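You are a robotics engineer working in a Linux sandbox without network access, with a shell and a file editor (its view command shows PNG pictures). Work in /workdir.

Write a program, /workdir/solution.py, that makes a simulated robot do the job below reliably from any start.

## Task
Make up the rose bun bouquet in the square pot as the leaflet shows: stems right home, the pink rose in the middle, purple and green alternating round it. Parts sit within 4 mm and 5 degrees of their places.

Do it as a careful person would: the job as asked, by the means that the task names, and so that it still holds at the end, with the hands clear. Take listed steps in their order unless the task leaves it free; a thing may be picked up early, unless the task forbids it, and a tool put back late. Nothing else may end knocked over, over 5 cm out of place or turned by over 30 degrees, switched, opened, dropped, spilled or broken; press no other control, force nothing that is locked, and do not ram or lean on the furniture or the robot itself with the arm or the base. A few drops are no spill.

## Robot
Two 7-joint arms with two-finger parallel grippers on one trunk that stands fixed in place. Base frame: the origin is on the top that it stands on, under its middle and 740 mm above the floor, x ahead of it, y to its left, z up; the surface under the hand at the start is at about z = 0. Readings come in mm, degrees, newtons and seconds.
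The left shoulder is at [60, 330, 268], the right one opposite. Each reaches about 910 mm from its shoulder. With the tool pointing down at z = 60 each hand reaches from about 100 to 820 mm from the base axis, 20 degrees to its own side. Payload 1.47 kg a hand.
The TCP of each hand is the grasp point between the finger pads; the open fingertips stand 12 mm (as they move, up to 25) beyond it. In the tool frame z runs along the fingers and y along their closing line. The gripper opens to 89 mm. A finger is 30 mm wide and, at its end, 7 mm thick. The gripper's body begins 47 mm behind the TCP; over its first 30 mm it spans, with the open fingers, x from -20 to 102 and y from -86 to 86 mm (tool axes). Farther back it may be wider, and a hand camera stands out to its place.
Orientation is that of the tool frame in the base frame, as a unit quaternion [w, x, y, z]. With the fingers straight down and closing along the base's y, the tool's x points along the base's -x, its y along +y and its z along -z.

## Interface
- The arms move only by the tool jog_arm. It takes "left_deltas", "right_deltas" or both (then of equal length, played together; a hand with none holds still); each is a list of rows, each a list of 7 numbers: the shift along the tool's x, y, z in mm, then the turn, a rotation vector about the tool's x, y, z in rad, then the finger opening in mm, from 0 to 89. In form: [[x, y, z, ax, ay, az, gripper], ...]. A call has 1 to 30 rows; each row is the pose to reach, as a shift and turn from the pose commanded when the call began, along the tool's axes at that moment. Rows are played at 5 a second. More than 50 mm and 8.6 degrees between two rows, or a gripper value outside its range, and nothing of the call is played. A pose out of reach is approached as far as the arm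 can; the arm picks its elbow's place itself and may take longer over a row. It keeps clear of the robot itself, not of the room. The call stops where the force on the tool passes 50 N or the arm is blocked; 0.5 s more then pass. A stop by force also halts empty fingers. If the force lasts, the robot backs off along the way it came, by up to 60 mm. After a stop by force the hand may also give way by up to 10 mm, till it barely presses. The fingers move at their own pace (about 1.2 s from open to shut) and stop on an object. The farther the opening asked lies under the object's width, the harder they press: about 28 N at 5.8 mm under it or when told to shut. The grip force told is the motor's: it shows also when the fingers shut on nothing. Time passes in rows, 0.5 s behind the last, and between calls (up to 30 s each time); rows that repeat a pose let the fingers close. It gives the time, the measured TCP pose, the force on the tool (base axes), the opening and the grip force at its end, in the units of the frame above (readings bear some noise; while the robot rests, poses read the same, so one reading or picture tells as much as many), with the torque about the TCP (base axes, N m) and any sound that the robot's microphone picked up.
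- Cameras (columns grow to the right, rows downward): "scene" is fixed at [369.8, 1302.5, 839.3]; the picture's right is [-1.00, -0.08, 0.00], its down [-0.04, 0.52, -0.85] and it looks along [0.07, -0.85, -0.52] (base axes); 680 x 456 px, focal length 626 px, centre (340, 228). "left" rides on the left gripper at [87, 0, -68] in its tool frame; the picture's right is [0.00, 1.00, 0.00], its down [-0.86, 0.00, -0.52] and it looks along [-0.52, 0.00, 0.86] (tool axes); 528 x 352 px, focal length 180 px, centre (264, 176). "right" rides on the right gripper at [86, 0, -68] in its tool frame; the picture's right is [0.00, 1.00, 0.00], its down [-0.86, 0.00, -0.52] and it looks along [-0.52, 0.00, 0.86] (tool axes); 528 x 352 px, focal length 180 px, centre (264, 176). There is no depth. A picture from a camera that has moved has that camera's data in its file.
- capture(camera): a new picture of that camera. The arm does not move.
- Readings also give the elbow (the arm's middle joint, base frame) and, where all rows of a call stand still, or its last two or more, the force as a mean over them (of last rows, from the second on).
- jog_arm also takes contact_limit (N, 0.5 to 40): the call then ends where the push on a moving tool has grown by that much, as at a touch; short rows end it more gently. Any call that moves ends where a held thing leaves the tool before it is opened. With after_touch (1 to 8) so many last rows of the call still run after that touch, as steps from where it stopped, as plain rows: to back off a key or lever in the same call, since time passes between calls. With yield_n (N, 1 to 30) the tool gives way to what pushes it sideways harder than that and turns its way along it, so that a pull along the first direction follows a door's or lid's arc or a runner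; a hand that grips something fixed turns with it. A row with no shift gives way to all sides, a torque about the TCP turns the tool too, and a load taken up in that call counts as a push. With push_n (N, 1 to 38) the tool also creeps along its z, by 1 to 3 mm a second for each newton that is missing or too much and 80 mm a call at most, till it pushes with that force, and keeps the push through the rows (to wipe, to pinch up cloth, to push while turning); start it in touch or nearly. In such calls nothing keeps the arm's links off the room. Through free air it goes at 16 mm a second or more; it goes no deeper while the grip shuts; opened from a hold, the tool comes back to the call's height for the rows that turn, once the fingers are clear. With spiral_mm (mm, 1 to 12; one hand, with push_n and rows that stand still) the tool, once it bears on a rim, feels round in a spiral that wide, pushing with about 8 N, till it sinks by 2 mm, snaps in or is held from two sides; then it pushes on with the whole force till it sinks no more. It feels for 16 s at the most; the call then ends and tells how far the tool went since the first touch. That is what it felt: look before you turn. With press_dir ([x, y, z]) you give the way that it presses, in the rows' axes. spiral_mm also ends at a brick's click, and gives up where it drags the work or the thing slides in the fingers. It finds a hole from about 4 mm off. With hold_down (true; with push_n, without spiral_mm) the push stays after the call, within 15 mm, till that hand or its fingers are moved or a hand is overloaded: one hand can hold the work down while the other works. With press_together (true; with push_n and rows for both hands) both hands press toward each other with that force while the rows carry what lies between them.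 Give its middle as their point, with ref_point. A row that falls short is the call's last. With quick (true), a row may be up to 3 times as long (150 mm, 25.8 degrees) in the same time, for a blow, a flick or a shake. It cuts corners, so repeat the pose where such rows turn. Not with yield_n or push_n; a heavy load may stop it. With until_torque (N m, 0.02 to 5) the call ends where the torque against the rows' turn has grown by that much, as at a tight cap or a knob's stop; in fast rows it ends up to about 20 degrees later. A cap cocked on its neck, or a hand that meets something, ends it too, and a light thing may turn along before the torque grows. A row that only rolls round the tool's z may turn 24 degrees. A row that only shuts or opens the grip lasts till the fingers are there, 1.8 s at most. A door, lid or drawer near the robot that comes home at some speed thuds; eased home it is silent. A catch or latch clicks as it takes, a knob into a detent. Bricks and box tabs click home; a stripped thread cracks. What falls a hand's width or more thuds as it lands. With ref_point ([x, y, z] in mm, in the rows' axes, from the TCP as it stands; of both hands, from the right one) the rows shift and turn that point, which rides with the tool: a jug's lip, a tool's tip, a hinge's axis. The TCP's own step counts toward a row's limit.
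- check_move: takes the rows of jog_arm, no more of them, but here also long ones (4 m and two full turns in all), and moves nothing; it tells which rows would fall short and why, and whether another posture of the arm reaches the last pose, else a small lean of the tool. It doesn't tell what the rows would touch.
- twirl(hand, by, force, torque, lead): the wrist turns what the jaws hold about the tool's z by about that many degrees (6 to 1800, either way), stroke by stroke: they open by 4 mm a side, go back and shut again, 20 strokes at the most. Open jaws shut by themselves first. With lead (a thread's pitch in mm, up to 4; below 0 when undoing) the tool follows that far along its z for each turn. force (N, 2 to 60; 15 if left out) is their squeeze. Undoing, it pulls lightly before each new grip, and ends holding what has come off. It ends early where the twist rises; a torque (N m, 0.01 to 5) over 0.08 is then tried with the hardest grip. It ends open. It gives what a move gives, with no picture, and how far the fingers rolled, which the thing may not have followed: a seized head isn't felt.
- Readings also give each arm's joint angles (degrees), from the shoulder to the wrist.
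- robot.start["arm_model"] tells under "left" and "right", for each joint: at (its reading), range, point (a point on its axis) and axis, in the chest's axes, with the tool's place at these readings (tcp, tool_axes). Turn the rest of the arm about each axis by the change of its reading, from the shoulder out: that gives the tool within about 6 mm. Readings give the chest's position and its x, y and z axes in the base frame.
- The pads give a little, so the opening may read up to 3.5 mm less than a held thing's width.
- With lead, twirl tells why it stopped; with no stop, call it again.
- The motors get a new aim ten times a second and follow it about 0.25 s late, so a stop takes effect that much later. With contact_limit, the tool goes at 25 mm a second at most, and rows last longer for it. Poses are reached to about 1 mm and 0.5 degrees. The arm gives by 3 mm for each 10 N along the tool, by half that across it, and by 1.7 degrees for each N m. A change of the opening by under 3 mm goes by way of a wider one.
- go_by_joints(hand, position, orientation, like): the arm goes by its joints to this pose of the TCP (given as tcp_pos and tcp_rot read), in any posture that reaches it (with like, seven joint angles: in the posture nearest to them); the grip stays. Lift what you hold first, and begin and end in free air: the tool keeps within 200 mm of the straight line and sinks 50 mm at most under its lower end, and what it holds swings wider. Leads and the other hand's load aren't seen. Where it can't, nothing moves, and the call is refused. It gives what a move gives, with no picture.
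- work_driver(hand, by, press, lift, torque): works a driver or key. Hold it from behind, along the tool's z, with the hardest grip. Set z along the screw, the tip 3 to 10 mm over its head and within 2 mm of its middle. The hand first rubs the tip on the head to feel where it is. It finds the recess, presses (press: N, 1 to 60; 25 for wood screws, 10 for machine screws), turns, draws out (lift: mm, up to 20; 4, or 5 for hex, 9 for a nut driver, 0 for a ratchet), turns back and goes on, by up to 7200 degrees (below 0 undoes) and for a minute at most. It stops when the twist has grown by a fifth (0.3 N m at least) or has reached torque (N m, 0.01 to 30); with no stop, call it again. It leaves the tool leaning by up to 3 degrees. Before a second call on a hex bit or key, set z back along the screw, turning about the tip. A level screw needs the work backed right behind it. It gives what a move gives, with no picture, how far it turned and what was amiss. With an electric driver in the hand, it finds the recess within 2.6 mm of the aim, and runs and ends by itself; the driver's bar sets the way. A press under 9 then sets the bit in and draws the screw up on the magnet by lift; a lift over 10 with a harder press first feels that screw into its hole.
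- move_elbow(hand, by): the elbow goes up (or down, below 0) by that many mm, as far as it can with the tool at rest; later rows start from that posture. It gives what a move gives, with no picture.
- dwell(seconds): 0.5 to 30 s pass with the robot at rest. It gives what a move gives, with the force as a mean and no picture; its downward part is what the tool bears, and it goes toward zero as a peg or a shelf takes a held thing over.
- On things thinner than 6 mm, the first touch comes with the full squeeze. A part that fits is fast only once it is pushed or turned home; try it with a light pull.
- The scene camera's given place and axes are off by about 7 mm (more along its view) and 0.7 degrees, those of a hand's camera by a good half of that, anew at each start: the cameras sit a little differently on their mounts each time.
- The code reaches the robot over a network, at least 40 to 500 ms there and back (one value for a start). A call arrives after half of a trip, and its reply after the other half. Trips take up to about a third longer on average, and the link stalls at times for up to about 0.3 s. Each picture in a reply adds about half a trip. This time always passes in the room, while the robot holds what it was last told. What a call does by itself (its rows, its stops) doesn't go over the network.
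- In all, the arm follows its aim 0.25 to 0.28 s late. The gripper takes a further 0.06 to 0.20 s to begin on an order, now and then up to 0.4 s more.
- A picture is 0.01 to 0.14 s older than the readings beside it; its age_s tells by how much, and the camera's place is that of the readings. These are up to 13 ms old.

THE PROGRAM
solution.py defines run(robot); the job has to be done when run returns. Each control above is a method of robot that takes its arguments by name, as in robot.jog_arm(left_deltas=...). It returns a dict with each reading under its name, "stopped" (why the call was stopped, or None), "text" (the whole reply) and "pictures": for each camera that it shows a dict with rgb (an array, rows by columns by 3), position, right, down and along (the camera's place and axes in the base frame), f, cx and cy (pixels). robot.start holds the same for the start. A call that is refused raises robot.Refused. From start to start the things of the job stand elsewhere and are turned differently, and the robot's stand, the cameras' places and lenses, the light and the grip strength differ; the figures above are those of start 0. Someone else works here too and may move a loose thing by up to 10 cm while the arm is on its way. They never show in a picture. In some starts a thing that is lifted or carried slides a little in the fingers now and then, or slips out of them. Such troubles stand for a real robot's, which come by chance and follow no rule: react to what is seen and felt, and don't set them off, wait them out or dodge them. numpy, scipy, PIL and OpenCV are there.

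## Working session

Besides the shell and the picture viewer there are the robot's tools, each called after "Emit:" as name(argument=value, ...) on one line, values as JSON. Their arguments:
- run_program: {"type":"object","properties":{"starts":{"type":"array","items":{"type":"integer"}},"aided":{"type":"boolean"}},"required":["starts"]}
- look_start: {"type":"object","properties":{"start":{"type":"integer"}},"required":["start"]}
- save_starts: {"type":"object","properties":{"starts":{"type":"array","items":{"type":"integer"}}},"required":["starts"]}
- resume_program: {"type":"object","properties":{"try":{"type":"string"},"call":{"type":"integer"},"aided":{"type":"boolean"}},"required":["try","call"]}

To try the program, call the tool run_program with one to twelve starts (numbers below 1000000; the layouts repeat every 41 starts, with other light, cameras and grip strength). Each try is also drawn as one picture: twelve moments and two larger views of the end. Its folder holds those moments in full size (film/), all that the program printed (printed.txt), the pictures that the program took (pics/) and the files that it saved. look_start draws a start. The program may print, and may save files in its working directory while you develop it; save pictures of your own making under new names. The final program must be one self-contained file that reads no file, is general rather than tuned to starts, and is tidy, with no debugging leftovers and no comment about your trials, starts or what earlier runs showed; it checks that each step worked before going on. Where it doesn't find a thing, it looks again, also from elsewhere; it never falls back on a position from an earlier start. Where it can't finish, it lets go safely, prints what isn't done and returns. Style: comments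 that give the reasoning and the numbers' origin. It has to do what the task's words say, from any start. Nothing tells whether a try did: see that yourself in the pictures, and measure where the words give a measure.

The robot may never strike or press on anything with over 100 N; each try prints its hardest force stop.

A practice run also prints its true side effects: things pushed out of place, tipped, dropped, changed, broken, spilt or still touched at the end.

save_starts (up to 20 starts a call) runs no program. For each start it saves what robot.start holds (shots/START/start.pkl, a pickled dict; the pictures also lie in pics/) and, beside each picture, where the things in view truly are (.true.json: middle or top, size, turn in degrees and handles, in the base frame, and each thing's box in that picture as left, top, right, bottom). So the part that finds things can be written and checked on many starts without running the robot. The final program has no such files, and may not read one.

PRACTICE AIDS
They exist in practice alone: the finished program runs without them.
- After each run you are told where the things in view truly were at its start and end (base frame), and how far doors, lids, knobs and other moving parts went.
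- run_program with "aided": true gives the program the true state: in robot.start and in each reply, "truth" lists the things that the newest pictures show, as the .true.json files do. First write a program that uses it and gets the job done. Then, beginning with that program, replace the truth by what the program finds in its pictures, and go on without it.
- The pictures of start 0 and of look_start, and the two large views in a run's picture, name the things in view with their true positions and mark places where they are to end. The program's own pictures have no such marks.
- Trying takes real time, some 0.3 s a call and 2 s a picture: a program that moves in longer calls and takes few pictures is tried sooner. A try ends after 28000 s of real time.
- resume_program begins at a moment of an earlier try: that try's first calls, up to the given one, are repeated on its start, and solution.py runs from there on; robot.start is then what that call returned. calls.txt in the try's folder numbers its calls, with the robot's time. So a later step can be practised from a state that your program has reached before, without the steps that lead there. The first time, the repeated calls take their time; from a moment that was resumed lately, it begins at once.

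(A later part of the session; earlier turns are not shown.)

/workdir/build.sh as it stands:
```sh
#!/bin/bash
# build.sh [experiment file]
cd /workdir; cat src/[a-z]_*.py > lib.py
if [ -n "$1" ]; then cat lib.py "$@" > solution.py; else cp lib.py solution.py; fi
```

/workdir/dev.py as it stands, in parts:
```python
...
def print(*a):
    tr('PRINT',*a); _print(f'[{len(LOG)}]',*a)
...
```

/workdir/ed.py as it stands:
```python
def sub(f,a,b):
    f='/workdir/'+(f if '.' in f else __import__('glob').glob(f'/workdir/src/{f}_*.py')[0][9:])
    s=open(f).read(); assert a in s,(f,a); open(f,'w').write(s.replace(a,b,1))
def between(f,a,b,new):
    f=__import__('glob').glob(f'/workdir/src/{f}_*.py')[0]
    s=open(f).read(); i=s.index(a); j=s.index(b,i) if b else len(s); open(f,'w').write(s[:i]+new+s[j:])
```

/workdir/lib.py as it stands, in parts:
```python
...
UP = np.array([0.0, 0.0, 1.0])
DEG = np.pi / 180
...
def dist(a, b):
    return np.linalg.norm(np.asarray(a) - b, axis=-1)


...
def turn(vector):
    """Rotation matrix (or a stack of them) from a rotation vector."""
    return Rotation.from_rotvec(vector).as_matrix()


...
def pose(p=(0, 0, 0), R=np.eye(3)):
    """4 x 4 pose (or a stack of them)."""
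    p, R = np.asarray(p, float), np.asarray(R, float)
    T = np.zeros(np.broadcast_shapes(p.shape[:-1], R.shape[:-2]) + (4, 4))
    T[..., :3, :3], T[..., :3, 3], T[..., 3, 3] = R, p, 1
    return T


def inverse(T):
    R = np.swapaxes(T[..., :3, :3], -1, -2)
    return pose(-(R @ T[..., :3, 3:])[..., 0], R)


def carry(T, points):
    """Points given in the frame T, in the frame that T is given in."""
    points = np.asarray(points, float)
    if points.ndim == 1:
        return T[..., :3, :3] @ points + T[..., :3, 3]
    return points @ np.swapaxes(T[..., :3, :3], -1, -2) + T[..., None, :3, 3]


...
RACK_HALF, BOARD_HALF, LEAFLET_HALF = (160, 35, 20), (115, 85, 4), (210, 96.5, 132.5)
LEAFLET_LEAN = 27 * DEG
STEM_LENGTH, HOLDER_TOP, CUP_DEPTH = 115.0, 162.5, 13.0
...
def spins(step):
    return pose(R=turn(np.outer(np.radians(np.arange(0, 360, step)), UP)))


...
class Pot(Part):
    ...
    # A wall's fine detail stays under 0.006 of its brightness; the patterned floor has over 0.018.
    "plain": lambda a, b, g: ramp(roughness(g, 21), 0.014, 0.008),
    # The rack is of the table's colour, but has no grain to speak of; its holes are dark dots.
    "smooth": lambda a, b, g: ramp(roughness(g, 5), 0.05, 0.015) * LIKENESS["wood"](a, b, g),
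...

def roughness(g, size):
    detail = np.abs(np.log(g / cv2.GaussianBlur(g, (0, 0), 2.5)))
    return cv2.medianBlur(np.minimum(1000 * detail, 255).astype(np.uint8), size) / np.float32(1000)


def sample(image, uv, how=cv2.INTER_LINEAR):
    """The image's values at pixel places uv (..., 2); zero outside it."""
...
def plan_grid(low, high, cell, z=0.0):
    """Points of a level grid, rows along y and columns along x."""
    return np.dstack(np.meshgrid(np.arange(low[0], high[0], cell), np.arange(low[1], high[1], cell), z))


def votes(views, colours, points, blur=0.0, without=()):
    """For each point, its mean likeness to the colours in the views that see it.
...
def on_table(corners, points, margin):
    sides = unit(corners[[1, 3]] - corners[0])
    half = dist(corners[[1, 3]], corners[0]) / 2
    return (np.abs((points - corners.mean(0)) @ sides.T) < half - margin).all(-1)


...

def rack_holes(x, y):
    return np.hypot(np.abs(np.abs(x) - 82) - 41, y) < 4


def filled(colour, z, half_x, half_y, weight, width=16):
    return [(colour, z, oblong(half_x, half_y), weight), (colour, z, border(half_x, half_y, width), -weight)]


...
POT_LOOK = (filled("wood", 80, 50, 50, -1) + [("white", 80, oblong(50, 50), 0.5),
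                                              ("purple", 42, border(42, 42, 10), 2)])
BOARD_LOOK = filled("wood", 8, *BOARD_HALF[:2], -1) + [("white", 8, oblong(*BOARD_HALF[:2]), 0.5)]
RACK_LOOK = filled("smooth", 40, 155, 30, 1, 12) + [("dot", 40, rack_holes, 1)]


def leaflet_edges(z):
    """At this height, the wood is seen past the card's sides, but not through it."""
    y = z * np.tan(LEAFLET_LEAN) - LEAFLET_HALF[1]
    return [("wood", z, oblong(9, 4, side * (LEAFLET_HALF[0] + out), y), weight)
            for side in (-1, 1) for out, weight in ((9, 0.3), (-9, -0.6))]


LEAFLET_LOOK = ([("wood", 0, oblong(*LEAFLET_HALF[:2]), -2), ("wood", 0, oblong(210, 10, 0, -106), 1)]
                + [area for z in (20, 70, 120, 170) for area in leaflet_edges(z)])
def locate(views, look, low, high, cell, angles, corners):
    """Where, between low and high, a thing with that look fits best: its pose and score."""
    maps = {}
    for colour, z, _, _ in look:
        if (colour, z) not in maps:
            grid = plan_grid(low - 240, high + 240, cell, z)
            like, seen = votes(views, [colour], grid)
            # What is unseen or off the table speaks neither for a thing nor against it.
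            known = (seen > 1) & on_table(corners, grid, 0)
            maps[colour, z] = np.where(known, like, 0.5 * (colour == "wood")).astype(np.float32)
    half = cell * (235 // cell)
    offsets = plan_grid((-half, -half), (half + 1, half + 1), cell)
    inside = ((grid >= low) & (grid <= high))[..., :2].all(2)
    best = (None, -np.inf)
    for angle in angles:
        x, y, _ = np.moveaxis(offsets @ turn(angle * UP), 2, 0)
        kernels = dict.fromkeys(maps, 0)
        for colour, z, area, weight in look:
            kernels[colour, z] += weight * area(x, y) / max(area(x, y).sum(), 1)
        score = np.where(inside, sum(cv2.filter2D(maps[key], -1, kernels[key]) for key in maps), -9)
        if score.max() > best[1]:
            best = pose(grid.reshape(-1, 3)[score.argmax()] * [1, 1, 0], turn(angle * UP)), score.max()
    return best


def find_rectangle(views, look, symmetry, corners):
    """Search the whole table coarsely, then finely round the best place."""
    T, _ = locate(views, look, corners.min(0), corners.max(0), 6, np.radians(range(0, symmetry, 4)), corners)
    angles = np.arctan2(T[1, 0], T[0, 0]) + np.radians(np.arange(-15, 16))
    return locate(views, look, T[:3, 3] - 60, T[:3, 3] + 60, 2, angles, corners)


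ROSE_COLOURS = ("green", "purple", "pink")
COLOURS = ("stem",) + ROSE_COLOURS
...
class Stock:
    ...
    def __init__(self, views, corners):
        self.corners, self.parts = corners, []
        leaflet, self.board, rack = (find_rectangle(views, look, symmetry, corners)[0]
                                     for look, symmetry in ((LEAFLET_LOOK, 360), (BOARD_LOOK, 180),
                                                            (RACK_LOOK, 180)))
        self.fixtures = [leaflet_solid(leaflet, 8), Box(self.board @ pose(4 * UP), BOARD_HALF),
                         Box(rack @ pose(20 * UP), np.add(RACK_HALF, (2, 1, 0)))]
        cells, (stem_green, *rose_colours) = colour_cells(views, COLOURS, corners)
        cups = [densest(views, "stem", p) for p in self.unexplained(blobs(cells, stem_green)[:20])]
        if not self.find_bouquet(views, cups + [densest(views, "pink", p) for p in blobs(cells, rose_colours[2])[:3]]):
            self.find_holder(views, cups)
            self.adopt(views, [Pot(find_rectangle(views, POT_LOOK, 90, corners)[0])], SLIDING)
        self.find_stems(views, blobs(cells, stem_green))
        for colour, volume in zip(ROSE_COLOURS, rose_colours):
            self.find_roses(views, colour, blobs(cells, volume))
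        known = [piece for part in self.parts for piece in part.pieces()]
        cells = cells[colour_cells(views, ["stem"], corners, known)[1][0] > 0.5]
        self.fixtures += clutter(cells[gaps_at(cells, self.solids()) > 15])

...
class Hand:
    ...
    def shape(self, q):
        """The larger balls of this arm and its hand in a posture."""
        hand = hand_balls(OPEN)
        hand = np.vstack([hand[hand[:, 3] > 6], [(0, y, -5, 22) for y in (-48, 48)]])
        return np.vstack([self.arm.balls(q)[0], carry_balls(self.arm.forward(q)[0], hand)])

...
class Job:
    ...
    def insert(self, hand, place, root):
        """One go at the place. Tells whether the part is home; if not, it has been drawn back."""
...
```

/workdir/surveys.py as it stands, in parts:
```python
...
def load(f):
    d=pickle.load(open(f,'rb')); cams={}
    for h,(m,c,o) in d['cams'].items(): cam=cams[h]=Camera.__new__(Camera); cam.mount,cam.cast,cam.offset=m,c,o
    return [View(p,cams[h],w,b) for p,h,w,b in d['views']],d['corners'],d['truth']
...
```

```bash
cd /workdir; python3 - <<'E'
from ed import *
between('f','def rack_holes','def filled','')
between('f','RACK_LOOK =','def leaflet_edges','\n\n')
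sub('f','''ROSE_COLOURS =''','''def find_rack(views, corners):
    """It is of the table's wood; what gives it away is the row of four dark holes in its top."""
    cell = 2
    grid = plan_grid(corners.min(0), corners.max(0), cell, 2 * RACK_HALF[2])
    dark, seen = votes(views, ["dot"], grid)
    dark *= (seen > 1) & on_table(corners, grid, 0)
    spot = ndimage.uniform_filter(dark, 3) - ndimage.uniform_filter(dark, 11)
    peaks = spot == ndimage.maximum_filter(spot, 7)
    holes = grid[peaks][np.argsort(-spot[peaks])[:100]] * [1, 1, 0]
    # Each of the darkest spots is tried as an inner hole, with the row running any way.
    T = (pose(holes)[:, None] @ spins(0.5) @ pose([RACK_PITCH / 2, 0, 0])).reshape(-1, 4, 4)
    row = carry(T, np.outer(np.arange(-1.5, 2) * RACK_PITCH, [1, 0, 0]))
    depth = sample(spot.astype(np.float32), (row - grid[0, 0])[..., :2] / cell)
    SC.append((T,np.sqrt(depth.clip(0)).sum(1)))
    return T[np.sqrt(depth.clip(0)).sum(1).argmax()]


ROSE_COLOURS =''')
sub('c','LEAFLET_LEAN = 27 * DEG','RACK_PITCH, LEAFLET_LEAN = 82.0, 27 * DEG')
between('g','        leaflet, self.board, rack =','        self.fixtures = [','''        leaflet, rack = find_rectangle(views, LEAFLET_LOOK, 360, corners), find_rack(views, corners)
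        self.board = find_rectangle(views, BOARD_LOOK, 180, corners)
''')
sub('g','Pot(find_rectangle(views, POT_LOOK, 90, corners)[0])','Pot(find_rectangle(views, POT_LOOK, 90, corners))')
sub('f','    T, _ = locate(views','    T = locate(views')
sub('f','fits best: its pose and score."""','fits best."""')
sub('f','''turn(angle * UP)), score.max()
    return best
''','''turn(angle * UP)), score.max()
    return best[0]
''')
between('e','''    # The rack is of the table's colour''','    "dot"','')
sub('e','roughness(g, 21)','roughness(g)')
sub('e','def roughness(g, size)','def roughness(g)')
sub('e','astype(np.uint8), size)','astype(np.uint8), 21)')
E
./build.sh; cat > /tmp/l.py <<'E'
import os,sys; os.chdir('/workdir'); sys.path.insert(0,'.')
from surveys import *
SC=find_rack.__globals__['SC']=[]
for f in sys.argv[1:]:
    V,corners,truth=load(f); o=[]; t=[t for t in truth if 'rack' in t['name']]
    t0=time.time(); T=find_rack(V,corners); TT,sc=SC[-1]
    G=pose(np.array(t[-1]['centre'])*[1,1,0],turn(UP*t[-1]['yaw']*DEG)) if t else T; D=inverse(G)@T
    print(f[5:-4],D[:2,3],f"{(np.degrees(np.arctan2(D[1,0],D[0,0]))+90)%180-90:.1f} s{sc.max():.2f} shifted {sc[dist(TT[:,:3,3],T[:3,3])>20].max():.2f} other {sc[dist(TT[:,:3,3],T[:3,3])>200].max():.2f}  {time.time()-t0:.1f}s",flush=True)
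E
F=(v/sv/*.pkl); time (python3 /tmp/l.py "${F[@]:0:10}" > /tmp/o1 & python3 /tmp/l.py "${F[@]:10}" > /tmp/o2; wait); cat /tmp/o1 /tmp/o2
```

```text
013_start26_202 [ 0.  -1.9] -0.5 s1.97 shifted 1.81 other 1.55  0.6s
013_start26_44 [-2.   0.2] 0.0 s2.10 shifted 1.74 other 1.50  0.7s
013_start26_447 [ 0.  -0.3] 0.0 s2.06 shifted 1.90 other 1.49  0.8s
013_start26_596 [-2.  -1.8] 0.0 s1.93 shifted 1.78 other 1.36  1.1s
013_start26_631 [ 0.  -1.9] -0.5 s2.16 shifted 1.91 other 1.50  0.5s
013_start26_714 [ 0.  -0.3] 0.0 s2.06 shifted 1.82 other 1.54  0.5s
013_start26_867 [ 0.  -0.3] 0.0 s1.98 shifted 1.79 other 1.58  1.1s
013_start26_959 [ 0.  -1.9] -0.5 s1.91 shifted 1.75 other 1.62  0.5s
014_start10_48 [0. 0.] 0.0 s2.12 shifted 2.02 other 1.65  1.2s
014_start14_47 [ 1.4 -1.1] -0.5 s2.35 shifted 1.98 other 1.70  1.1s
014_start1_45 [0.7 0.7] 0.0 s2.09 shifted 1.98 other 1.50  1.2s
015_start0_107 [ 0.  -0.7] 0.0 s2.29 shifted 2.23 other 2.23  0.9s
015_start0_229 [-428.8 -422.4] -80.0 s2.04 shifted 1.99 other 1.99  0.9s
015_start0_365 [ 0.  -0.7] 0.0 s2.18 shifted 1.97 other 1.57  0.9s
015_start0_487 [-1.2 -0.6] 0.5 s1.93 shifted 1.79 other 1.66  0.9s
015_start0_51 [ 0. -1.] 0.5 s2.06 shifted 1.86 other 1.47  1.1s
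015_start0_764 [-1.2 -1. ] 0.0 s2.13 shifted 1.92 other 1.84  0.9s
015_start0_862 [-1.2 -0.6] 0.5 s1.95 shifted 1.77 other 1.54  1.4s
015_start26_44 [-2. -1.] 1.0 s2.04 shifted 1.65 other 1.53  0.6s
real	0m9.266s
user	0m17.168s
sys	0m0.708s
```

```bash
cd /workdir; cat > /tmp/m.py <<'E'
import os,sys; os.chdir('/workdir'); sys.path.insert(0,'.')
from surveys import *
ims=[]
for f in ('015_start0_229','013_start26_959'):
    V,corners,truth=load(f'v/sv/{f}.pkl')
    grid = plan_grid(corners.min(0), corners.max(0), 2, 40)
    dark, wood, seen = votes(V, ["dot","wood"], grid); dark *= (seen > 1) & on_table(corners, grid, 0)
    ims.append(np.dstack([seen*12*0,255*dark,255*dark+(seen<4)*on_table(corners, grid, 0)*80]).clip(0,255).astype(np.uint8))
h=max(i.shape[0] for i in ims); cv2.imwrite('v/a.png',np.hstack([np.pad(i,((0,h-len(i)),(0,0),(0,0))) for i in ims]))
E
python3 /tmp/m.py
```

```text
(no output)
```

View /workdir/v/a.png

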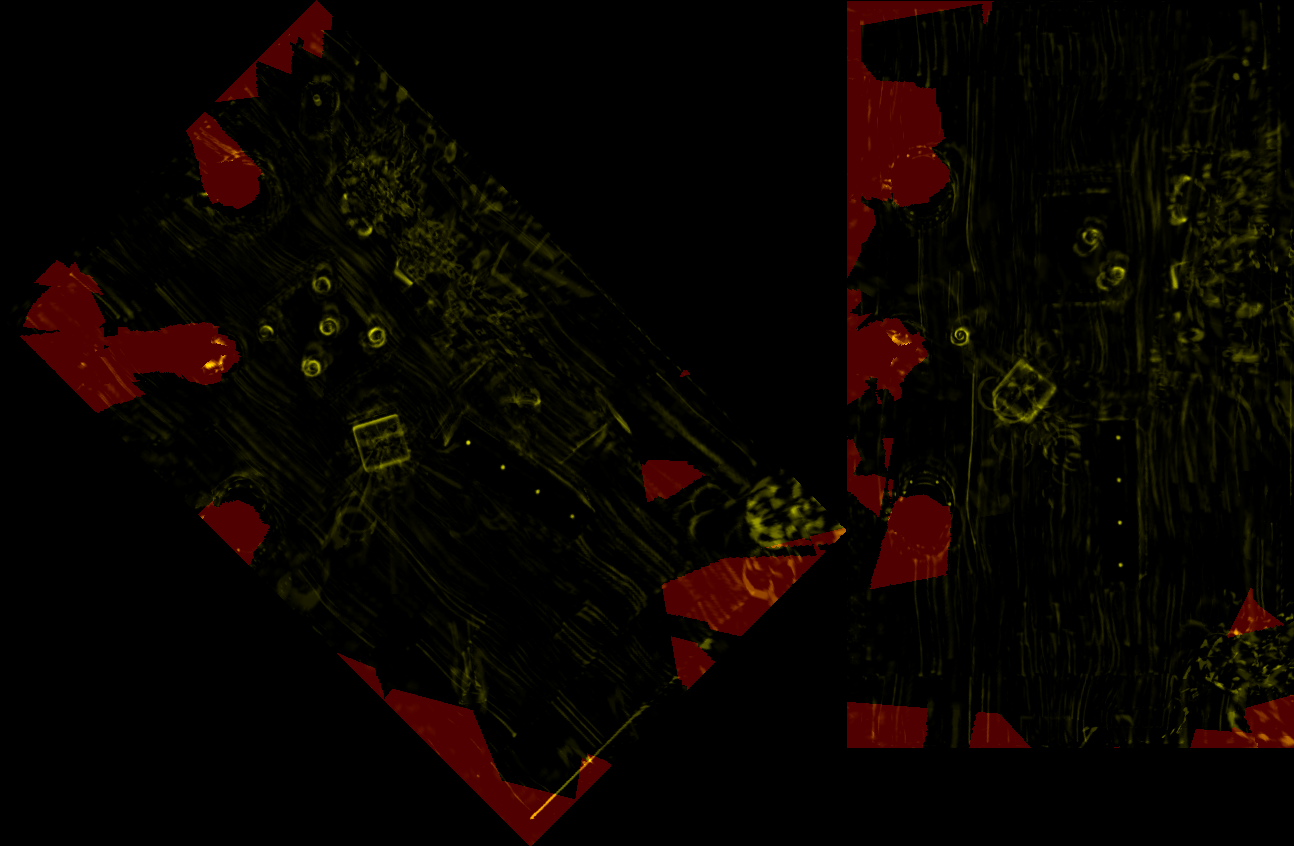

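```bash
cd /workdir; python3 - <<'E'
from ed import *
sub('f','''    spot = ndimage.uniform_filter(dark, 3) - ndimage.uniform_filter(dark, 11)
''','''    # Unlike a dark line, a hole (8 mm wide) is darker than all that lies 10 mm from it.
    around = np.abs(np.hypot(*np.mgrid[-5:6, -5:6]) - 5) < 0.6
    spot = dark - ndimage.maximum_filter(dark, footprint=around)
''')
E
./build.sh; F=(v/sv/*.pkl); time (python3 /tmp/l.py "${F[@]:0:10}" > /tmp/o1 & python3 /tmp/l.py "${F[@]:10}" > /tmp/o2; wait); cat /tmp/o1 /tmp/o2
```

```text
013_start26_202 [-84.   -1.4] -0.5 s2.14 shifted 2.14 other 1.40  0.6s
013_start26_44 [-84.   -0.5] 1.0 s1.79 shifted 1.79 other 1.29  0.7s
013_start26_447 [-84.   -1.4] -0.5 s2.34 shifted 2.34 other 1.38  0.8s
013_start26_596 [-84.   -1.4] -0.5 s2.07 shifted 2.07 other 1.37  1.1s
013_start26_631 [-84.   -1.4] -0.5 s2.34 shifted 2.34 other 1.56  0.5s
013_start26_714 [2.  0.1] -0.5 s2.06 shifted 2.06 other 1.11  0.6s
013_start26_867 [-84.   -1.4] -0.5 s2.07 shifted 2.07 other 1.39  1.2s
013_start26_959 [-84.   -1.4] -0.5 s2.10 shifted 2.10 other 1.35  0.6s
014_start10_48 [0. 0.] 0.0 s2.14 shifted 2.14 other 1.60  1.2s
014_start14_47 [ 1.4 -1.4] 0.0 s1.96 shifted 1.96 other 1.27  1.2s
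014_start1_45 [ 2.1 -0.7] 0.0 s1.96 shifted 1.96 other 1.12  1.2s
015_start0_107 [-84.8   0.9] -1.0 s2.19 shifted 2.19 other 1.74  0.9s
015_start0_229 [83.7 -1.5] 0.5 s2.07 shifted 2.07 other 1.27  0.9s
015_start0_365 [ 1.7 -2.2] 0.5 s2.11 shifted 2.11 other 1.26  0.9s
015_start0_487 [ 1.7 -2.2] 0.5 s2.05 shifted 2.05 other 1.01  0.9s
015_start0_51 [ 1.7 -2.2] 0.5 s2.04 shifted 2.04 other 1.17  1.2s
015_start0_764 [-83.2  -1. ] 0.0 s2.06 shifted 2.06 other 1.72  1.3s
015_start0_862 [-83.2  -1. ] 0.0 s2.00 shifted 2.00 other 1.46  2.1s
015_start26_44 [-2.  -1.8] 0.0 s1.63 shifted 1.63 other 1.14  0.7s
real	0m10.646s
user	0m17.572s
sys	0m0.879s
```

```bash
cd /workdir; ls; wc -l src/*; cat build.sh; cat ed.py; cat /tmp/l.py; ls v/sv
```

```text
build.sh
caltest.py
crop.py
dev.py
devbase.py
dump.py
ed.py
explib.py
fake.py
hfit.py
hfit2.py
hfit3.py
inhand.py
lay.py
lib.py
mont.py
mount26.pkl
off.py
ortho.py
pics
pics.py
replay.py
roseshape.py
rp.py
runs
shots
solution.py
src
start0
surveys.py
svtest.py
t1.py
t2.py
t3.py
t4.py
t5.py
t6.py
t7.py
t8.py
v
x1.py
x2.py
x3.py
x4.py
x5.py
x6.py
   119 src/a_head.py
    93 src/b_solids.py
   181 src/c_parts.py
   153 src/d_arm.py
   296 src/e_view.py
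   232 src/f_find.py
   203 src/g_stock.py
   218 src/h_hand.py
   187 src/j_room.py
   137 src/k_plan.py
   312 src/m_job.py
  2131 total
#!/bin/bash
# build.sh [experiment file]
cd /workdir; cat src/[a-z]_*.py > lib.py
if [ -n "$1" ]; then cat lib.py "$@" > solution.py; else cp lib.py solution.py; fi
def sub(f,a,b):
    f='/workdir/'+(f if '.' in f else __import__('glob').glob(f'/workdir/src/{f}_*.py')[0][9:])
    s=open(f).read(); assert a in s,(f,a); open(f,'w').write(s.replace(a,b,1))
def between(f,a,b,new):
    f=__import__('glob').glob(f'/workdir/src/{f}_*.py')[0]
    s=open(f).read(); i=s.index(a); j=s.index(b,i) if b else len(s); open(f,'w').write(s[:i]+new+s[j:])
import os,sys; os.chdir('/workdir'); sys.path.insert(0,'.')
from surveys import *
SC=find_rack.__globals__['SC']=[]
for f in sys.argv[1:]:
    V,corners,truth=load(f); o=[]; t=[t for t in truth if 'rack' in t['name']]
    t0=time.time(); T=find_rack(V,corners); TT,sc=SC[-1]
    G=pose(np.array(t[-1]['centre'])*[1,1,0],turn(UP*t[-1]['yaw']*DEG)) if t else T; D=inverse(G)@T
    print(f[5:-4],D[:2,3],f"{(np.degrees(np.arctan2(D[1,0],D[0,0]))+90)%180-90:.1f} s{sc.max():.2f} shifted {sc[dist(TT[:,:3,3],T[:3,3])>20].max():.2f} other {sc[dist(TT[:,:3,3],T[:3,3])>200].max():.2f}  {time.time()-t0:.1f}s",flush=True)
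013_start26_202.pkl
013_start26_44.pkl
013_start26_447.pkl
013_start26_596.pkl
013_start26_631.pkl
013_start26_714.pkl
013_start26_867.pkl
013_start26_959.pkl
014_start10_48.pkl
014_start14_47.pkl
014_start1_45.pkl
015_start0_107.pkl
015_start0_229.pkl
015_start0_365.pkl
015_start0_487.pkl
015_start0_51.pkl
015_start0_764.pkl
015_start0_862.pkl
015_start26_44.pkl
```

```bash
cd /workdir; cat src/a_head.py src/b_solids.py src/c_parts.py src/d_arm.py
```

```text
"""Make up the rose bun bouquet: holder into the pot, four stems, four roses, the pink rose.

Lengths are in mm, angles in radians, places in the base frame unless a comment says otherwise.
"""
from collections import namedtuple
from contextlib import suppress
from itertools import islice, product

import cv2
import numpy as np
from scipy import ndimage
from scipy.optimize import least_squares
from scipy.sparse.csgraph import connected_components, dijkstra
from scipy.spatial import cKDTree
from scipy.spatial.transform import Rotation

HANDS = ("left", "right")
UP = np.array([0.0, 0.0, 1.0])
DEG = np.pi / 180


class Trouble(Exception):
    """A step did not work out, and things may no longer be where they were: look round anew."""


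class Hitch(Trouble):
    """A step did not work out, but all is still where it is thought to be: try it another way."""


# ------------------------------------------------------------------ geometry

def unit(v):
    v = np.asarray(v, float)
    return v / np.maximum(np.linalg.norm(v, axis=-1, keepdims=True), 1e-9)


def dist(a, b):
    return np.linalg.norm(np.asarray(a) - b, axis=-1)


def angle_between(a, b):
    return np.arccos(np.clip((unit(a) * unit(b)).sum(-1), -1, 1))


def heading(angle):
    angle = np.asarray(angle, float)
    return np.stack([np.cos(angle), np.sin(angle), 0 * angle], -1)


def turn(vector):
    """Rotation matrix (or a stack of them) from a rotation vector."""
    return Rotation.from_rotvec(vector).as_matrix()


def turn_of(R):
    return Rotation.from_matrix(R).as_rotvec()


def frame(z, x_hint=None):
    """Axes with the given z, and x as near to the hint as may be."""
    z = unit(z)
    if x_hint is None:
        x_hint = np.where(np.abs(z[..., 2:]) > 0.9, [1.0, 0, 0], UP)
    x = unit(x_hint - z * (z * x_hint).sum(-1, keepdims=True))
    z = np.broadcast_to(z, x.shape)
    return np.stack([x, np.cross(z, x), z], -1)


def pose(p=(0, 0, 0), R=np.eye(3)):
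    """4 x 4 pose (or a stack of them)."""
    p, R = np.asarray(p, float), np.asarray(R, float)
    T = np.zeros(np.broadcast_shapes(p.shape[:-1], R.shape[:-2]) + (4, 4))
    T[..., :3, :3], T[..., :3, 3], T[..., 3, 3] = R, p, 1
    return T


def inverse(T):
    R = np.swapaxes(T[..., :3, :3], -1, -2)
    return pose(-(R @ T[..., :3, 3:])[..., 0], R)


def carry(T, points):
    """Points given in the frame T, in the frame that T is given in."""
    points = np.asarray(points, float)
    if points.ndim == 1:
        return T[..., :3, :3] @ points + T[..., :3, 3]
    return points @ np.swapaxes(T[..., :3, :3], -1, -2) + T[..., None, :3, 3]


def shifted(T, by):
    return pose(T[..., :3, 3] + by, T[..., :3, :3])


def ring(radius, z, n=48):
    return heading(np.arange(n) * 2 * np.pi / n) * radius + z * UP


def lathe(*profile):
    """Points on a convex body of revolution, from (z, radius) pairs."""
    return np.vstack([ring(r, z, 48 if r > 6 else 16) for z, r in profile])


def square(half_x, half_y, z, corner=0.0):
    """Points round a rectangle with rounded corners."""
    arc = heading(np.linspace(0, np.pi / 2, 5))[:, :2] * corner + [half_x - corner, half_y - corner]
    xy = np.vstack([arc * s for s in ((1, 1), (-1, 1), (-1, -1), (1, -1))])
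    return np.c_[xy, np.full(len(xy), z)]


def chain(a, b, n, radius):
    """n balls (x, y, z, radius) from a to b."""
    return np.c_[np.linspace(a, b, n), np.full(n, radius)]


def carry_balls(T, balls):
    centres = carry(T, balls[:, :3])
    return np.concatenate([centres, np.broadcast_to(balls[:, 3:], centres.shape[:-1] + (1,))], -1)


# ------------------------------------------------------------------ obstacles
# The robot and what it holds are sets of balls; an obstacle tells its distance from points.

FAR = 40.0  # clearances beyond this are all as good as each other


class Box:
    def __init__(self, T, half):
        self.T, self.half = T, np.asarray(half, float)
        reach = np.abs(T[:3, :3]) @ self.half
        self.low, self.high = T[:3, 3] - reach, T[:3, 3] + reach

    def excess(self, local):
        return np.abs(local) - self.half

    def distance(self, points):
        d = self.excess((points - self.T[:3, 3]) @ self.T[:3, :3])
        return np.linalg.norm(np.maximum(d, 0), axis=1) + np.minimum(d.max(1), 0)


class Cylinder(Box):
    """Round the z axis of T, from z0 to z1."""

    def __init__(self, T, z0, z1, radius):
        super().__init__(T @ pose(UP * (z0 + z1) / 2), (radius, radius, (z1 - z0) / 2))

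    def excess(self, local):
        return np.c_[np.hypot(local[:, 0], local[:, 1]), np.abs(local[:, 2])] - self.half[1:]


class Convex:
    """What lies behind all the planes (normal, offset); one plane makes a half space."""

    def __init__(self, normals, offsets, corners=None):
        self.normals, self.offsets = np.array(normals, float), np.array(offsets, float)
        self.low = np.full(3, -1e5) if corners is None else corners.min(0)
        self.high = np.full(3, 1e5) if corners is None else corners.max(0)

    def distance(self, points):
        return (points @ self.normals.T - self.offsets).max(1)


class Balls:
    def __init__(self, balls):
        self.centres, self.radii = balls[:, :3], balls[:, 3]
        self.low = (self.centres - balls[:, 3:]).min(0)
        self.high = (self.centres + balls[:, 3:]).max(0)
        self.tree = cKDTree(self.centres) if np.ptp(self.radii) == 0 else None

    def distance(self, points):
        if self.tree is not None:
            return self.tree.query(points)[0] - self.radii[0]
        squares = ((points ** 2).sum(1)[:, None] - 2 * points @ self.centres.T
                   + (self.centres ** 2).sum(1))
        return (np.sqrt(np.maximum(squares, 0)) - self.radii).min(1)


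class Blanket(Convex):
    """Everything under a height, but for a well round each arm's foot."""

    def __init__(self, height, feet):
        super().__init__([UP], [height])
        self.feet = feet

    def distance(self, points):
        well = 240 - dist(points[:, None, :2], self.feet[:, :2]).min(1)
        return np.maximum(super().distance(points), np.minimum(well, points[:, 2] - 170))


def rod(a, b, radius):
    a = np.array(a, float)
    return Cylinder(pose(a, frame(b - a)), 0, dist(a, b), radius)


def clearance(balls, solids, far=FAR):
    """Least distance of each set of balls (n, m, 4) from the solids, but no more than far."""
    least = np.full(balls.shape[:2], float(far))
    if balls.size:
        centres, radii = balls[..., :3], balls[..., 3]
        low = (centres - balls[..., 3:]).min(0) - far
        high = (centres + balls[..., 3:]).max(0) + far
        for solid in solids:
            near = np.flatnonzero(((low < solid.high) & (high > solid.low)).all(1))
            if len(near):
                d = solid.distance(centres[:, near].reshape(-1, 3)).reshape(len(balls), -1)
                least[:, near] = np.minimum(least[:, near], d - radii[:, near])
    return least.min(1, initial=far)


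def gaps_at(points, solids, far=FAR):
    return clearance(np.c_[points, np.zeros(len(points))][:, None], solids, far)


# ------------------------------------------------------------------ the parts
# Sizes are measured by fitting outlines to calibrated pictures. Each part's frame has its origin
# in the middle of its lower end and z along its axis.

QUARTERS = pose(R=turn(np.outer(np.radians([0, 90, 180, 270]), UP)))
POT_TOP, POT_FLOOR = 87.0, 46.0
RACK_HALF, BOARD_HALF, LEAFLET_HALF = (160, 35, 20), (115, 85, 4), (210, 96.5, 132.5)
RACK_PITCH, LEAFLET_LEAN = 82.0, 27 * DEG
STEM_LENGTH, HOLDER_TOP, CUP_DEPTH = 115.0, 162.5, 13.0

# The sockets' mouths: they lean out toward the corners of the holder's plate.
SOCKET_TILT, SOCKET_DEPTH = 22.5 * DEG, 31.0
SOCKETS = (QUARTERS @ pose(R=turn(45 * DEG * UP)) @ pose([31.1, 0, 43.8], turn([0, SOCKET_TILT, 0])))
STEM_SEATS = SOCKETS @ pose(-SOCKET_DEPTH * UP)
IN_CUP, ON_TOP = pose((STEM_LENGTH - CUP_DEPTH) * UP), pose((HOLDER_TOP - CUP_DEPTH) * UP)
IN_POT = pose(POT_FLOOR * UP)

# A leaf's middle line and half width, as (radius, half width, z); one grows toward each side.
LEAF = np.array([(12, 1, 10), (21.5, 6, 47.8), (29.2, 10.7, 65.6), (41.7, 16.6, 85),
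                 (53.1, 16.9, 92.8), (65.9, 10.9, 95.2), (76.5, 2, 92.2)])


def cup_shape(rim):
    return lathe((rim, 26.3), (rim - 13.3, 25), (rim - 22.7, 7))


def cup_bulk(rim):
    """Cylinders (z0, z1, radius) round a cup; the fingers measure it as 54.6 mm across."""
    return [(rim - 14, rim, 27.3), (rim - 19, rim, 20), (rim - 27, rim, 10)]


def cup_balls(rim):
    return np.vstack([np.c_[ring(21, rim - 6.5, 16), np.full(16, 7)], [(0, 0, rim - 12, 14)]])


def spins(step):
    return pose(R=turn(np.outer(np.radians(np.arange(0, 360, step)), UP)))


def finger_tip(width):
    """How far the tips stand beyond the TCP: the fingers swing on links 55 mm long."""
    return np.sqrt(55 ** 2 - (width / 2 - 9) ** 2) - 30.0


# T: the tool's pose in the part's frame; exact: whether the camera then sees the part's lower end
# and what it goes into, as is needed to fit it. The other grasps only serve to lay a part out anew.
Grasp = namedtuple("Grasp", "T width cost exact")


def grasp(lean, height, past, width, cost, exact, spin=0.0):
    """A way to hold a part.

    The tool leans from the part's axis by so many degrees (above 0: with its camera toward the
    part's lower end), aims at the axis at that height, and its fingertips reach so far past it.
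    """
    R = turn(spin * DEG * UP) @ turn([0, lean * DEG, 0]) @ np.diag([1.0, -1, -1])
    return Grasp(pose(height * UP + (past - finger_tip(width)) * R[:, 2], R), width, cost, exact)


class Part:
    """A loose thing. shape: convex pieces as cameras see it; bulk and balls: as arms avoid it.

    symmetry: the turns that leave it the same; depth: how far it goes into what takes it up;
    entry: how long its straight way there is; squeeze: how far under its width the fingers are sent;
    push: the force (N) that takes it home; spare: from how far over its place it will drop home;
    rests: the poses in which it can be laid down.
    """
    roughness = 0.0  # mm by which the real outline strays from the shape's
    symmetry = spins(10)
    squeeze = 20.0  # the full grip
    push, spare = 6.0, 0.0
    rests = [pose()]

    def __init__(self, T, colour=None):
        self.T, self.colour = T, colour or self.colour
        self.seat = None  # once it is fitted, its pose in the holder's frame
        self.checked = False  # whether it has been seen to sit there

    def moved_to(self, T):
        return type(self)(T, self.colour)

    @property
    def centre(self):
        return carry(self.T, self.middle * UP)

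    @property
    def tilt(self):
        return angle_between(self.T[:3, 2], UP)

    def pieces(self):
        return [carry(self.T, piece) for piece in self.shape]

    def solids(self):
        return [Cylinder(self.T, *sizes) for sizes in self.bulk]


class Pot(Part):
    name, colour, middle = "pot", "white", 50.0
    shape = [np.vstack([square(44.2, 44.2, 0, 7.5), square(50.1, 50.1, 86, 7.5)])]
    balls = np.array([(0, 0, 44, 44.0)])
    marks = np.vstack([ring(60, POT_TOP, 8), ring(50, 0, 4)])

    def solids(self):
        return [Box(self.T @ pose(UP * POT_TOP / 2), (50, 50, POT_TOP / 2))]


class Stem(Part):
    name, colour, middle = "stem", "stem", 100.0
    shape = [cup_shape(STEM_LENGTH), lathe((92.3, 7), (83.7, 3.35)),
             lathe((0, 2), (3, 3.35), (90, 3.35))]
    bulk = cup_bulk(STEM_LENGTH) + [(0, 90, 3.3)]
    balls = np.vstack([cup_balls(STEM_LENGTH), chain(3 * UP, 87 * UP, 13, 3.3)])
    marks = np.vstack([ring(24, STEM_LENGTH, 5), np.outer([10, 40, 70], UP)])
    depth, entry, push = SOCKET_DEPTH, 110.0, 12.0
    # Loose, it lies on its tip and on the rim of its cup.
    rests = [pose([-57, 0, 2.8], turn([0, 77.7 * DEG, 0]))]
    # Across the cup where possible; by the rod when the cup is hemmed in or lies face down.
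    grasps = ([grasp(lean, 108.5, 11, 53, abs(lean - 30) / 40, True) for lean in (0, 15, 25, 35, 45, 58)]
              + [grasp(lean, 108.5, 11, 53, 0.5, False) for lean in (78, 100, -60, -78, -100, -120)]
              + [grasp(lean, height, past, 7, cost, False) for lean in (62, 78, 98, -62, -78, -98)
                 for height, past, cost in ((55, 7, 1.5), (66, 4, 2), (30, 4, 2.5)) if height < 60 or abs(lean) > 70]
              + [grasp(lean, 50, 5, 7, 2, False) for lean in (-115, -135, -150)])


class Holder(Part):
    name, colour, middle = "holder", "stem", 95.0
    leaves = [carry(T, np.vstack([LEAF[i:i + 2], LEAF[i:i + 2] * [1, -1, 1]]))
              for T in QUARTERS for i in range(len(LEAF) - 1)]
    shape = [cup_shape(HOLDER_TOP), lathe((12, 4.2), (142, 4.2)),
             np.vstack([square(41.8, 41.8, 2.2, 6), square(41.8, 41.8, 11.7, 6)])] + leaves
    bulk = cup_bulk(HOLDER_TOP) + [(0, 140, 4.2), (0, 47, 39)]
    leaf_points = np.vstack([carry(T, p * [1, side, 1]) for T in QUARTERS for side in (-0.85, 0, 0.85)
                             for p in (LEAF[1:], (LEAF[1:] + LEAF[:-1]) / 2)])
    leaf_balls = np.c_[leaf_points, np.full(len(leaf_points), 4)]
    balls = np.vstack([cup_balls(HOLDER_TOP), chain(25 * UP, 135 * UP, 8, 6), leaf_balls[::3]]
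                      + [carry_balls(T, chain((36, -36, 6), (36, 24, 6), 6, 6)) for T in QUARTERS])
    marks = np.vstack([ring(24, HOLDER_TOP, 4), ring(66, 96, 4)])
    symmetry, depth, entry = QUARTERS, POT_TOP - POT_FLOOR, 80.0
    # The cup has twelve flats, one toward each leaf.
    grasps = [grasp(lean, HOLDER_TOP - 6.5, 11, 53, abs(lean) / 10, abs(lean) < 45, spin)
              for lean in (0, 20, -20, 40, 65) for spin in (0, 30, 60)]

    def solids(self):
        return super().solids() + [Box(self.T @ pose(6 * UP), (42, 42, 6)),
                                   Balls(carry_balls(self.T, self.leaf_balls))]


class Rose(Part):
    middle, roughness = 19.0, 1.5
    shape = [lathe((0, 18.4), (6, 19.8), (17, 20.9), (26, 19.7), (37, 12.8), (41.3, 7.5))]
    bulk = [(0, 30, 23.5), (0, 41, 16)]
    balls = np.vstack([np.c_[ring(13, 8, 8), np.full(8, 8)], [(0, 0, 22, 22)]])
    marks = np.vstack([ring(18, 20, 5), 40 * UP])
    depth, entry = CUP_DEPTH, 70.0
    # Where the hand cannot stand it quite upright, it is let go on the edge of its base and rights itself.
    rests = [pose(), pose(5.7 * UP, turn([0, 18 * DEG, 0]))]
    # Fallen over, it lies on its side or on its upper petals, or stands on its head.
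    tumbles = np.vstack([spins(15) @ pose(R=turn([0, tilt * DEG, 0])) for tilt in (75, 115)]
                        + [pose(R=turn([0, np.pi, 0]))[None]])
    squeeze = 4.5  # 11 to 18 N: enough for a bun, and gentle on it
    # It is widest 25 mm up and is lost if it slides down that far, so the fingertips reach as low as
    # the rim of its cup lets them. If it slides up instead, they meet that rim first.
    spare = 8.0
    grasps = ([grasp(lean, 13.5 + abs(lean) / 6.5, 0, 46.8, abs(lean) / 12, True) for lean in (0, 14, -14, 26, -26)]
              + [grasp(lean, 24, 8, 46.8, 3, False) for lean in (42, -42, 58, -58, -72, -130)])

    @property
    def name(self):
        return self.colour + " rose"


def leaflet_solid(T, margin):
    """An A3 card that leans back on its foot; it faces the frame's -y."""
    half_x, half_y, top = np.multiply(LEAFLET_HALF, (1, 1, 2))
    face = np.array([0, -np.cos(LEAFLET_LEAN), np.sin(LEAFLET_LEAN)])
    normals = np.array([face, (1, 0, 0), (-1, 0, 0), (0, 1, 0), (0, -1, 0), UP]) @ T[:3, :3].T
    offsets = np.array([-half_y * face[1], half_x + 12, half_x + 12, half_y, half_y, top]) + margin
    box = Box(T @ pose(UP * top / 2), np.add(LEAFLET_HALF, margin + 12))
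    return Convex(normals, offsets + normals @ T[:3, 3], np.array([box.low, box.high]))


# ------------------------------------------------------------------ the robot's body
# Sizes come from the data sheet and from pictures of one arm taken by the other.

OPEN = 89.0
CAMERA = pose([86.5, 0, -67.5],
              Rotation.from_matrix(np.array([[0, 1, 0], [-0.856, 0, -0.517],
                                             [-0.517, 0, 0.856]]).T).as_matrix())

# The mast between the arms: foot, plate, leaning pole, head.
MAST = [Cylinder(pose(), 0, 75, 55), Box(pose([-20, 0, 85]), (95, 34, 20)),
        rod([-5, 0, 100], [-150, 0, 720], 24), Box(pose([-110, 0, 820]), (130, 90, 130))]
MAST_BALLS = np.vstack([chain([0, 0, 35], [0, 0, 60], 2, 55), chain([50, 0, 88], [-90, 0, 88], 5, 32),
                        chain([-5, 0, 100], [-150, 0, 720], 20, 26)])

# Balls on the left arm's links 1 to 6 with all joints at zero, from its foot; the right arm is
# its mirror image.
LINK_BALLS = [
    [(0, -10, 268, 62)],
    [(0, -82, 268, 56), (0, -85, 330, 50), (0, -72, 392, 54), (0, -8, 405, 58)],
    [(3, 0, 470, 54), (30, 0, 525, 56), (52, -10, 561, 58)],
    [(52, 75, 561, 56), (20, 75, 615, 52), (-15, 62, 660, 54), (-25, 0, 675, 58)],
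    [(-25, 0, 745, 52), (-25, 30, 800, 48), (-25, 62, 850, 44), (-25, 62, 904, 50)],
    [(-25, 0, 904, 52), (-65, 0, 893, 50), (-101, 0, 890, 52), (-101, 0, 945, 45)]]


def hand_balls(width):
    """The gripper at this opening, in its tool frame."""
    tip, inner = finger_tip(width), width / 2
    joint = np.array([inner + 10, tip - 46])
    knee = np.array([np.interp(width, [0, 50, OPEN], [46, 67, 80]),
                     np.interp(width, [0, 50, OPEN], [-42, -52, -67])])
    side = [(x, inner + 3.6, tip - back, 3.8) for x in (-12, -4, 4, 12)
            for back in (3.5, 11, 19, 27, 35)]
    side += [(x, inner + 7, tip, 0) for x in (-15, 15)] + [(x, inner, tip, 0) for x in (-15, 15)]
    side += [(x, inner + 9, tip - back, 5.5) for x in (-4, 4) for back in (16, 26, 36)]
    side += [(x, *joint, 10) for x in (-7, 7)] + [(0, *knee, 11), (0, *(joint + knee) / 2, 11)]
    side += [(x, y, -63, 18) for x in (-7, 18) for y in (12, 37)]
    side += [(2, 23, -90, 34), (0, 18, -125, 39), (0, 42, -163, 13)]
    middle = [(0, 0, -165, 42), (-44, 0, -90, 22), (-44, 0, -110, 22),
              (94, 0, -82, 22), (70, 0, -101, 12), (50, 0, -114, 12)]
    return np.vstack([side, np.multiply(side, [1, -1, 1, 1]), middle])


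class Arm:
    """Kinematics of one arm from the model in robot.start; all methods take stacks."""

    def __init__(self, start, hand):
        model, chest = start["arm_model"][hand], np.array(start["chest position"], float)
        self.low, self.high = np.radians(model["range"]).T
        self.points, self.axes = np.array(model["point"]) + chest, unit(model["axis"])
        self.tool = pose(model["tcp"] + chest,
                         Rotation.from_matrix(np.transpose(model["tool_axes"])).as_matrix())
        # Restate the model with all joints at zero, where LINK_BALLS are given.
        links = self.links(-np.radians([model["at"]]))[0]
        self.points = np.array([carry(T, p) for T, p in zip(links, self.points)])
        self.axes = np.array([T[:3, :3] @ a for T, a in zip(links, self.axes)])
        self.tool = links[6] @ self.tool
        self.foot = self.points[0] * [1, 1, 0]
        self.link_balls = [np.multiply(b, [1, np.sign(self.foot[1]), 1, 1]) + np.r_[self.foot, 0]
                           for b in LINK_BALLS]
        self.column = [Cylinder(pose(self.foot), 0, 250, 52), Cylinder(pose(self.foot), 0, 22, 68),
                       Box(pose(self.foot + [-75, 0, 35]), (35, 35, 35))]
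        self.column_balls = chain(self.foot + 20 * UP, self.foot + 230 * UP, 7, 52)
        # A table of elbow-up postures gives the numerical solver its first guesses.
        rng = np.random.default_rng(0)
        q = rng.uniform(self.low + 0.15, self.high - 0.15, (80000, 7))
        q[:, 1], q[:, 2] = rng.uniform(-1.3, 1.6, len(q)), rng.normal(0, 0.3, len(q))
        T = self.forward(q)
        useful = (T[:, 2, 3] > -50) & (T[:, 2, 3] < 600) & (T[:, 2, 2] < 0.5)
        self.guesses, self.guess_tree = q[useful], cKDTree(self.key(T[useful]))

    @staticmethod
    def key(T):
        return np.c_[T[:, :3, 3] - 200 * T[:, :3, 2], 200 * T[:, :3, 2], 120 * T[:, :3, 0]]

    def links(self, q):
        """(n, 7, 4, 4): how each link has moved from the model's posture."""
        T, out = np.eye(4), []
        for i, (axis, point) in enumerate(zip(self.axes, self.points)):
            K = np.cross(np.eye(3), axis)
            s, c = np.sin(q[:, i, None, None]), np.cos(q[:, i, None, None])
            R = np.eye(3) + s * K + (1 - c) * (K @ K)
            T = T @ pose(point - R @ point, R)
            out.append(T)
        return np.stack(out, 1)

    def forward(self, q):
        return self.links(np.atleast_2d(q))[:, 6] @ self.tool

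    def track(self, T, q, rounds=12):
        """Postures near q that reach the poses T, and which of them do."""
        q = np.array(q, float)
        live = np.arange(len(q))
        error = np.zeros(len(q))
        for k in range(rounds + 1):
            links = self.links(q[live])
            now = links[:, 6] @ self.tool
            # 300 mm of shift weigh as much as a radian of turn.
            e = np.c_[(T[live, :3, 3] - now[:, :3, 3]) / 300,
                      turn_of(T[live, :3, :3] @ now[:, :3, :3].swapaxes(1, 2))]
            error[live] = np.linalg.norm(e, axis=1)
            go_on = error[live] > 5e-4
            if k == rounds or not go_on.any():
                break
            live, links, now, e = live[go_on], links[go_on], now[go_on], e[go_on]
            axes = (links[..., :3, :3] @ self.axes[..., None])[..., 0]
            points = (links[..., :3, :3] @ self.points[..., None])[..., 0] + links[..., :3, 3]
            Jt = np.concatenate([np.cross(axes, now[:, None, :3, 3] - points) / 300, axes], 2)
            # A joint near its limit is left to rest; the spare seventh joint takes over.
            ease = np.clip(self.margins(q[live]) / 0.3, 0.05, 1)[..., None]
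            step = (ease * Jt @ np.linalg.solve(Jt.swapaxes(1, 2) @ (ease * Jt) + 0.001 * np.eye(6),
                                                e[..., None]))[..., 0]
            step *= np.minimum(1, 0.5 / np.abs(step).max(1))[:, None]
            q[live] = np.clip(q[live] + step, self.low + 0.07, self.high - 0.07)
        return q, error < 2e-3

    def margins(self, q):
        return np.minimum(q - self.low, self.high - q)

    def postures(self, T, tries=3):
        """Postures that reach the poses T: (index of the pose, posture) for each one found."""
        index = np.repeat(np.arange(len(T)), tries)
        if not len(T):
            return index, np.zeros((0, 7))
        nearest = self.guess_tree.query(self.key(T), tries)[1].ravel()
        q, ok = self.track(T[index], self.guesses[nearest], 18)
        return index[ok], q[ok]

    def in_reach(self, T):
        """A cheap test: the wrist's axis lies 247 mm behind the TCP, within 725 of the shoulder."""
        return dist(T[:, :3, 3] - 247 * T[:, :3, 2], self.points[0]) < 724

    def awkwardness(self, q):
        """Cost of a posture: elbow swung aside, a joint near its limit, arm stretched, wrist flipped."""
        tight = np.maximum(0.3 - self.margins(q), 0)
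        return (2 * np.maximum(np.abs(q[:, 2]) - 0.3, 0) + 8 * tight.sum(1)
                + 3 * np.maximum(0.9 - q[:, 3], 0) + 3 * np.clip(0.45 - q[:, 5], 0, 0.8))

    def balls(self, q):
        """(n, m, 4) balls of the links, from the shoulder out."""
        links = self.links(np.atleast_2d(q))
        return np.concatenate([carry_balls(links[:, i], b)
                               for i, b in enumerate(self.link_balls)], 1)

    def own_clearance(self, links, hand):
        """Of the hand (balls) and the forearm from this arm's own column and upper arm."""
        hand = hand[:, hand[0, :, 3] > 9]
        outer = np.concatenate([links[:, 12:], hand], 1)
        gaps = (np.linalg.norm(hand[:, :, None, :3] - links[:, None, :8, :3], axis=3)
                - hand[:, :, None, 3] - links[:, None, :8, 3])
        return np.minimum(clearance(outer, self.column), gaps.min((1, 2)))
```

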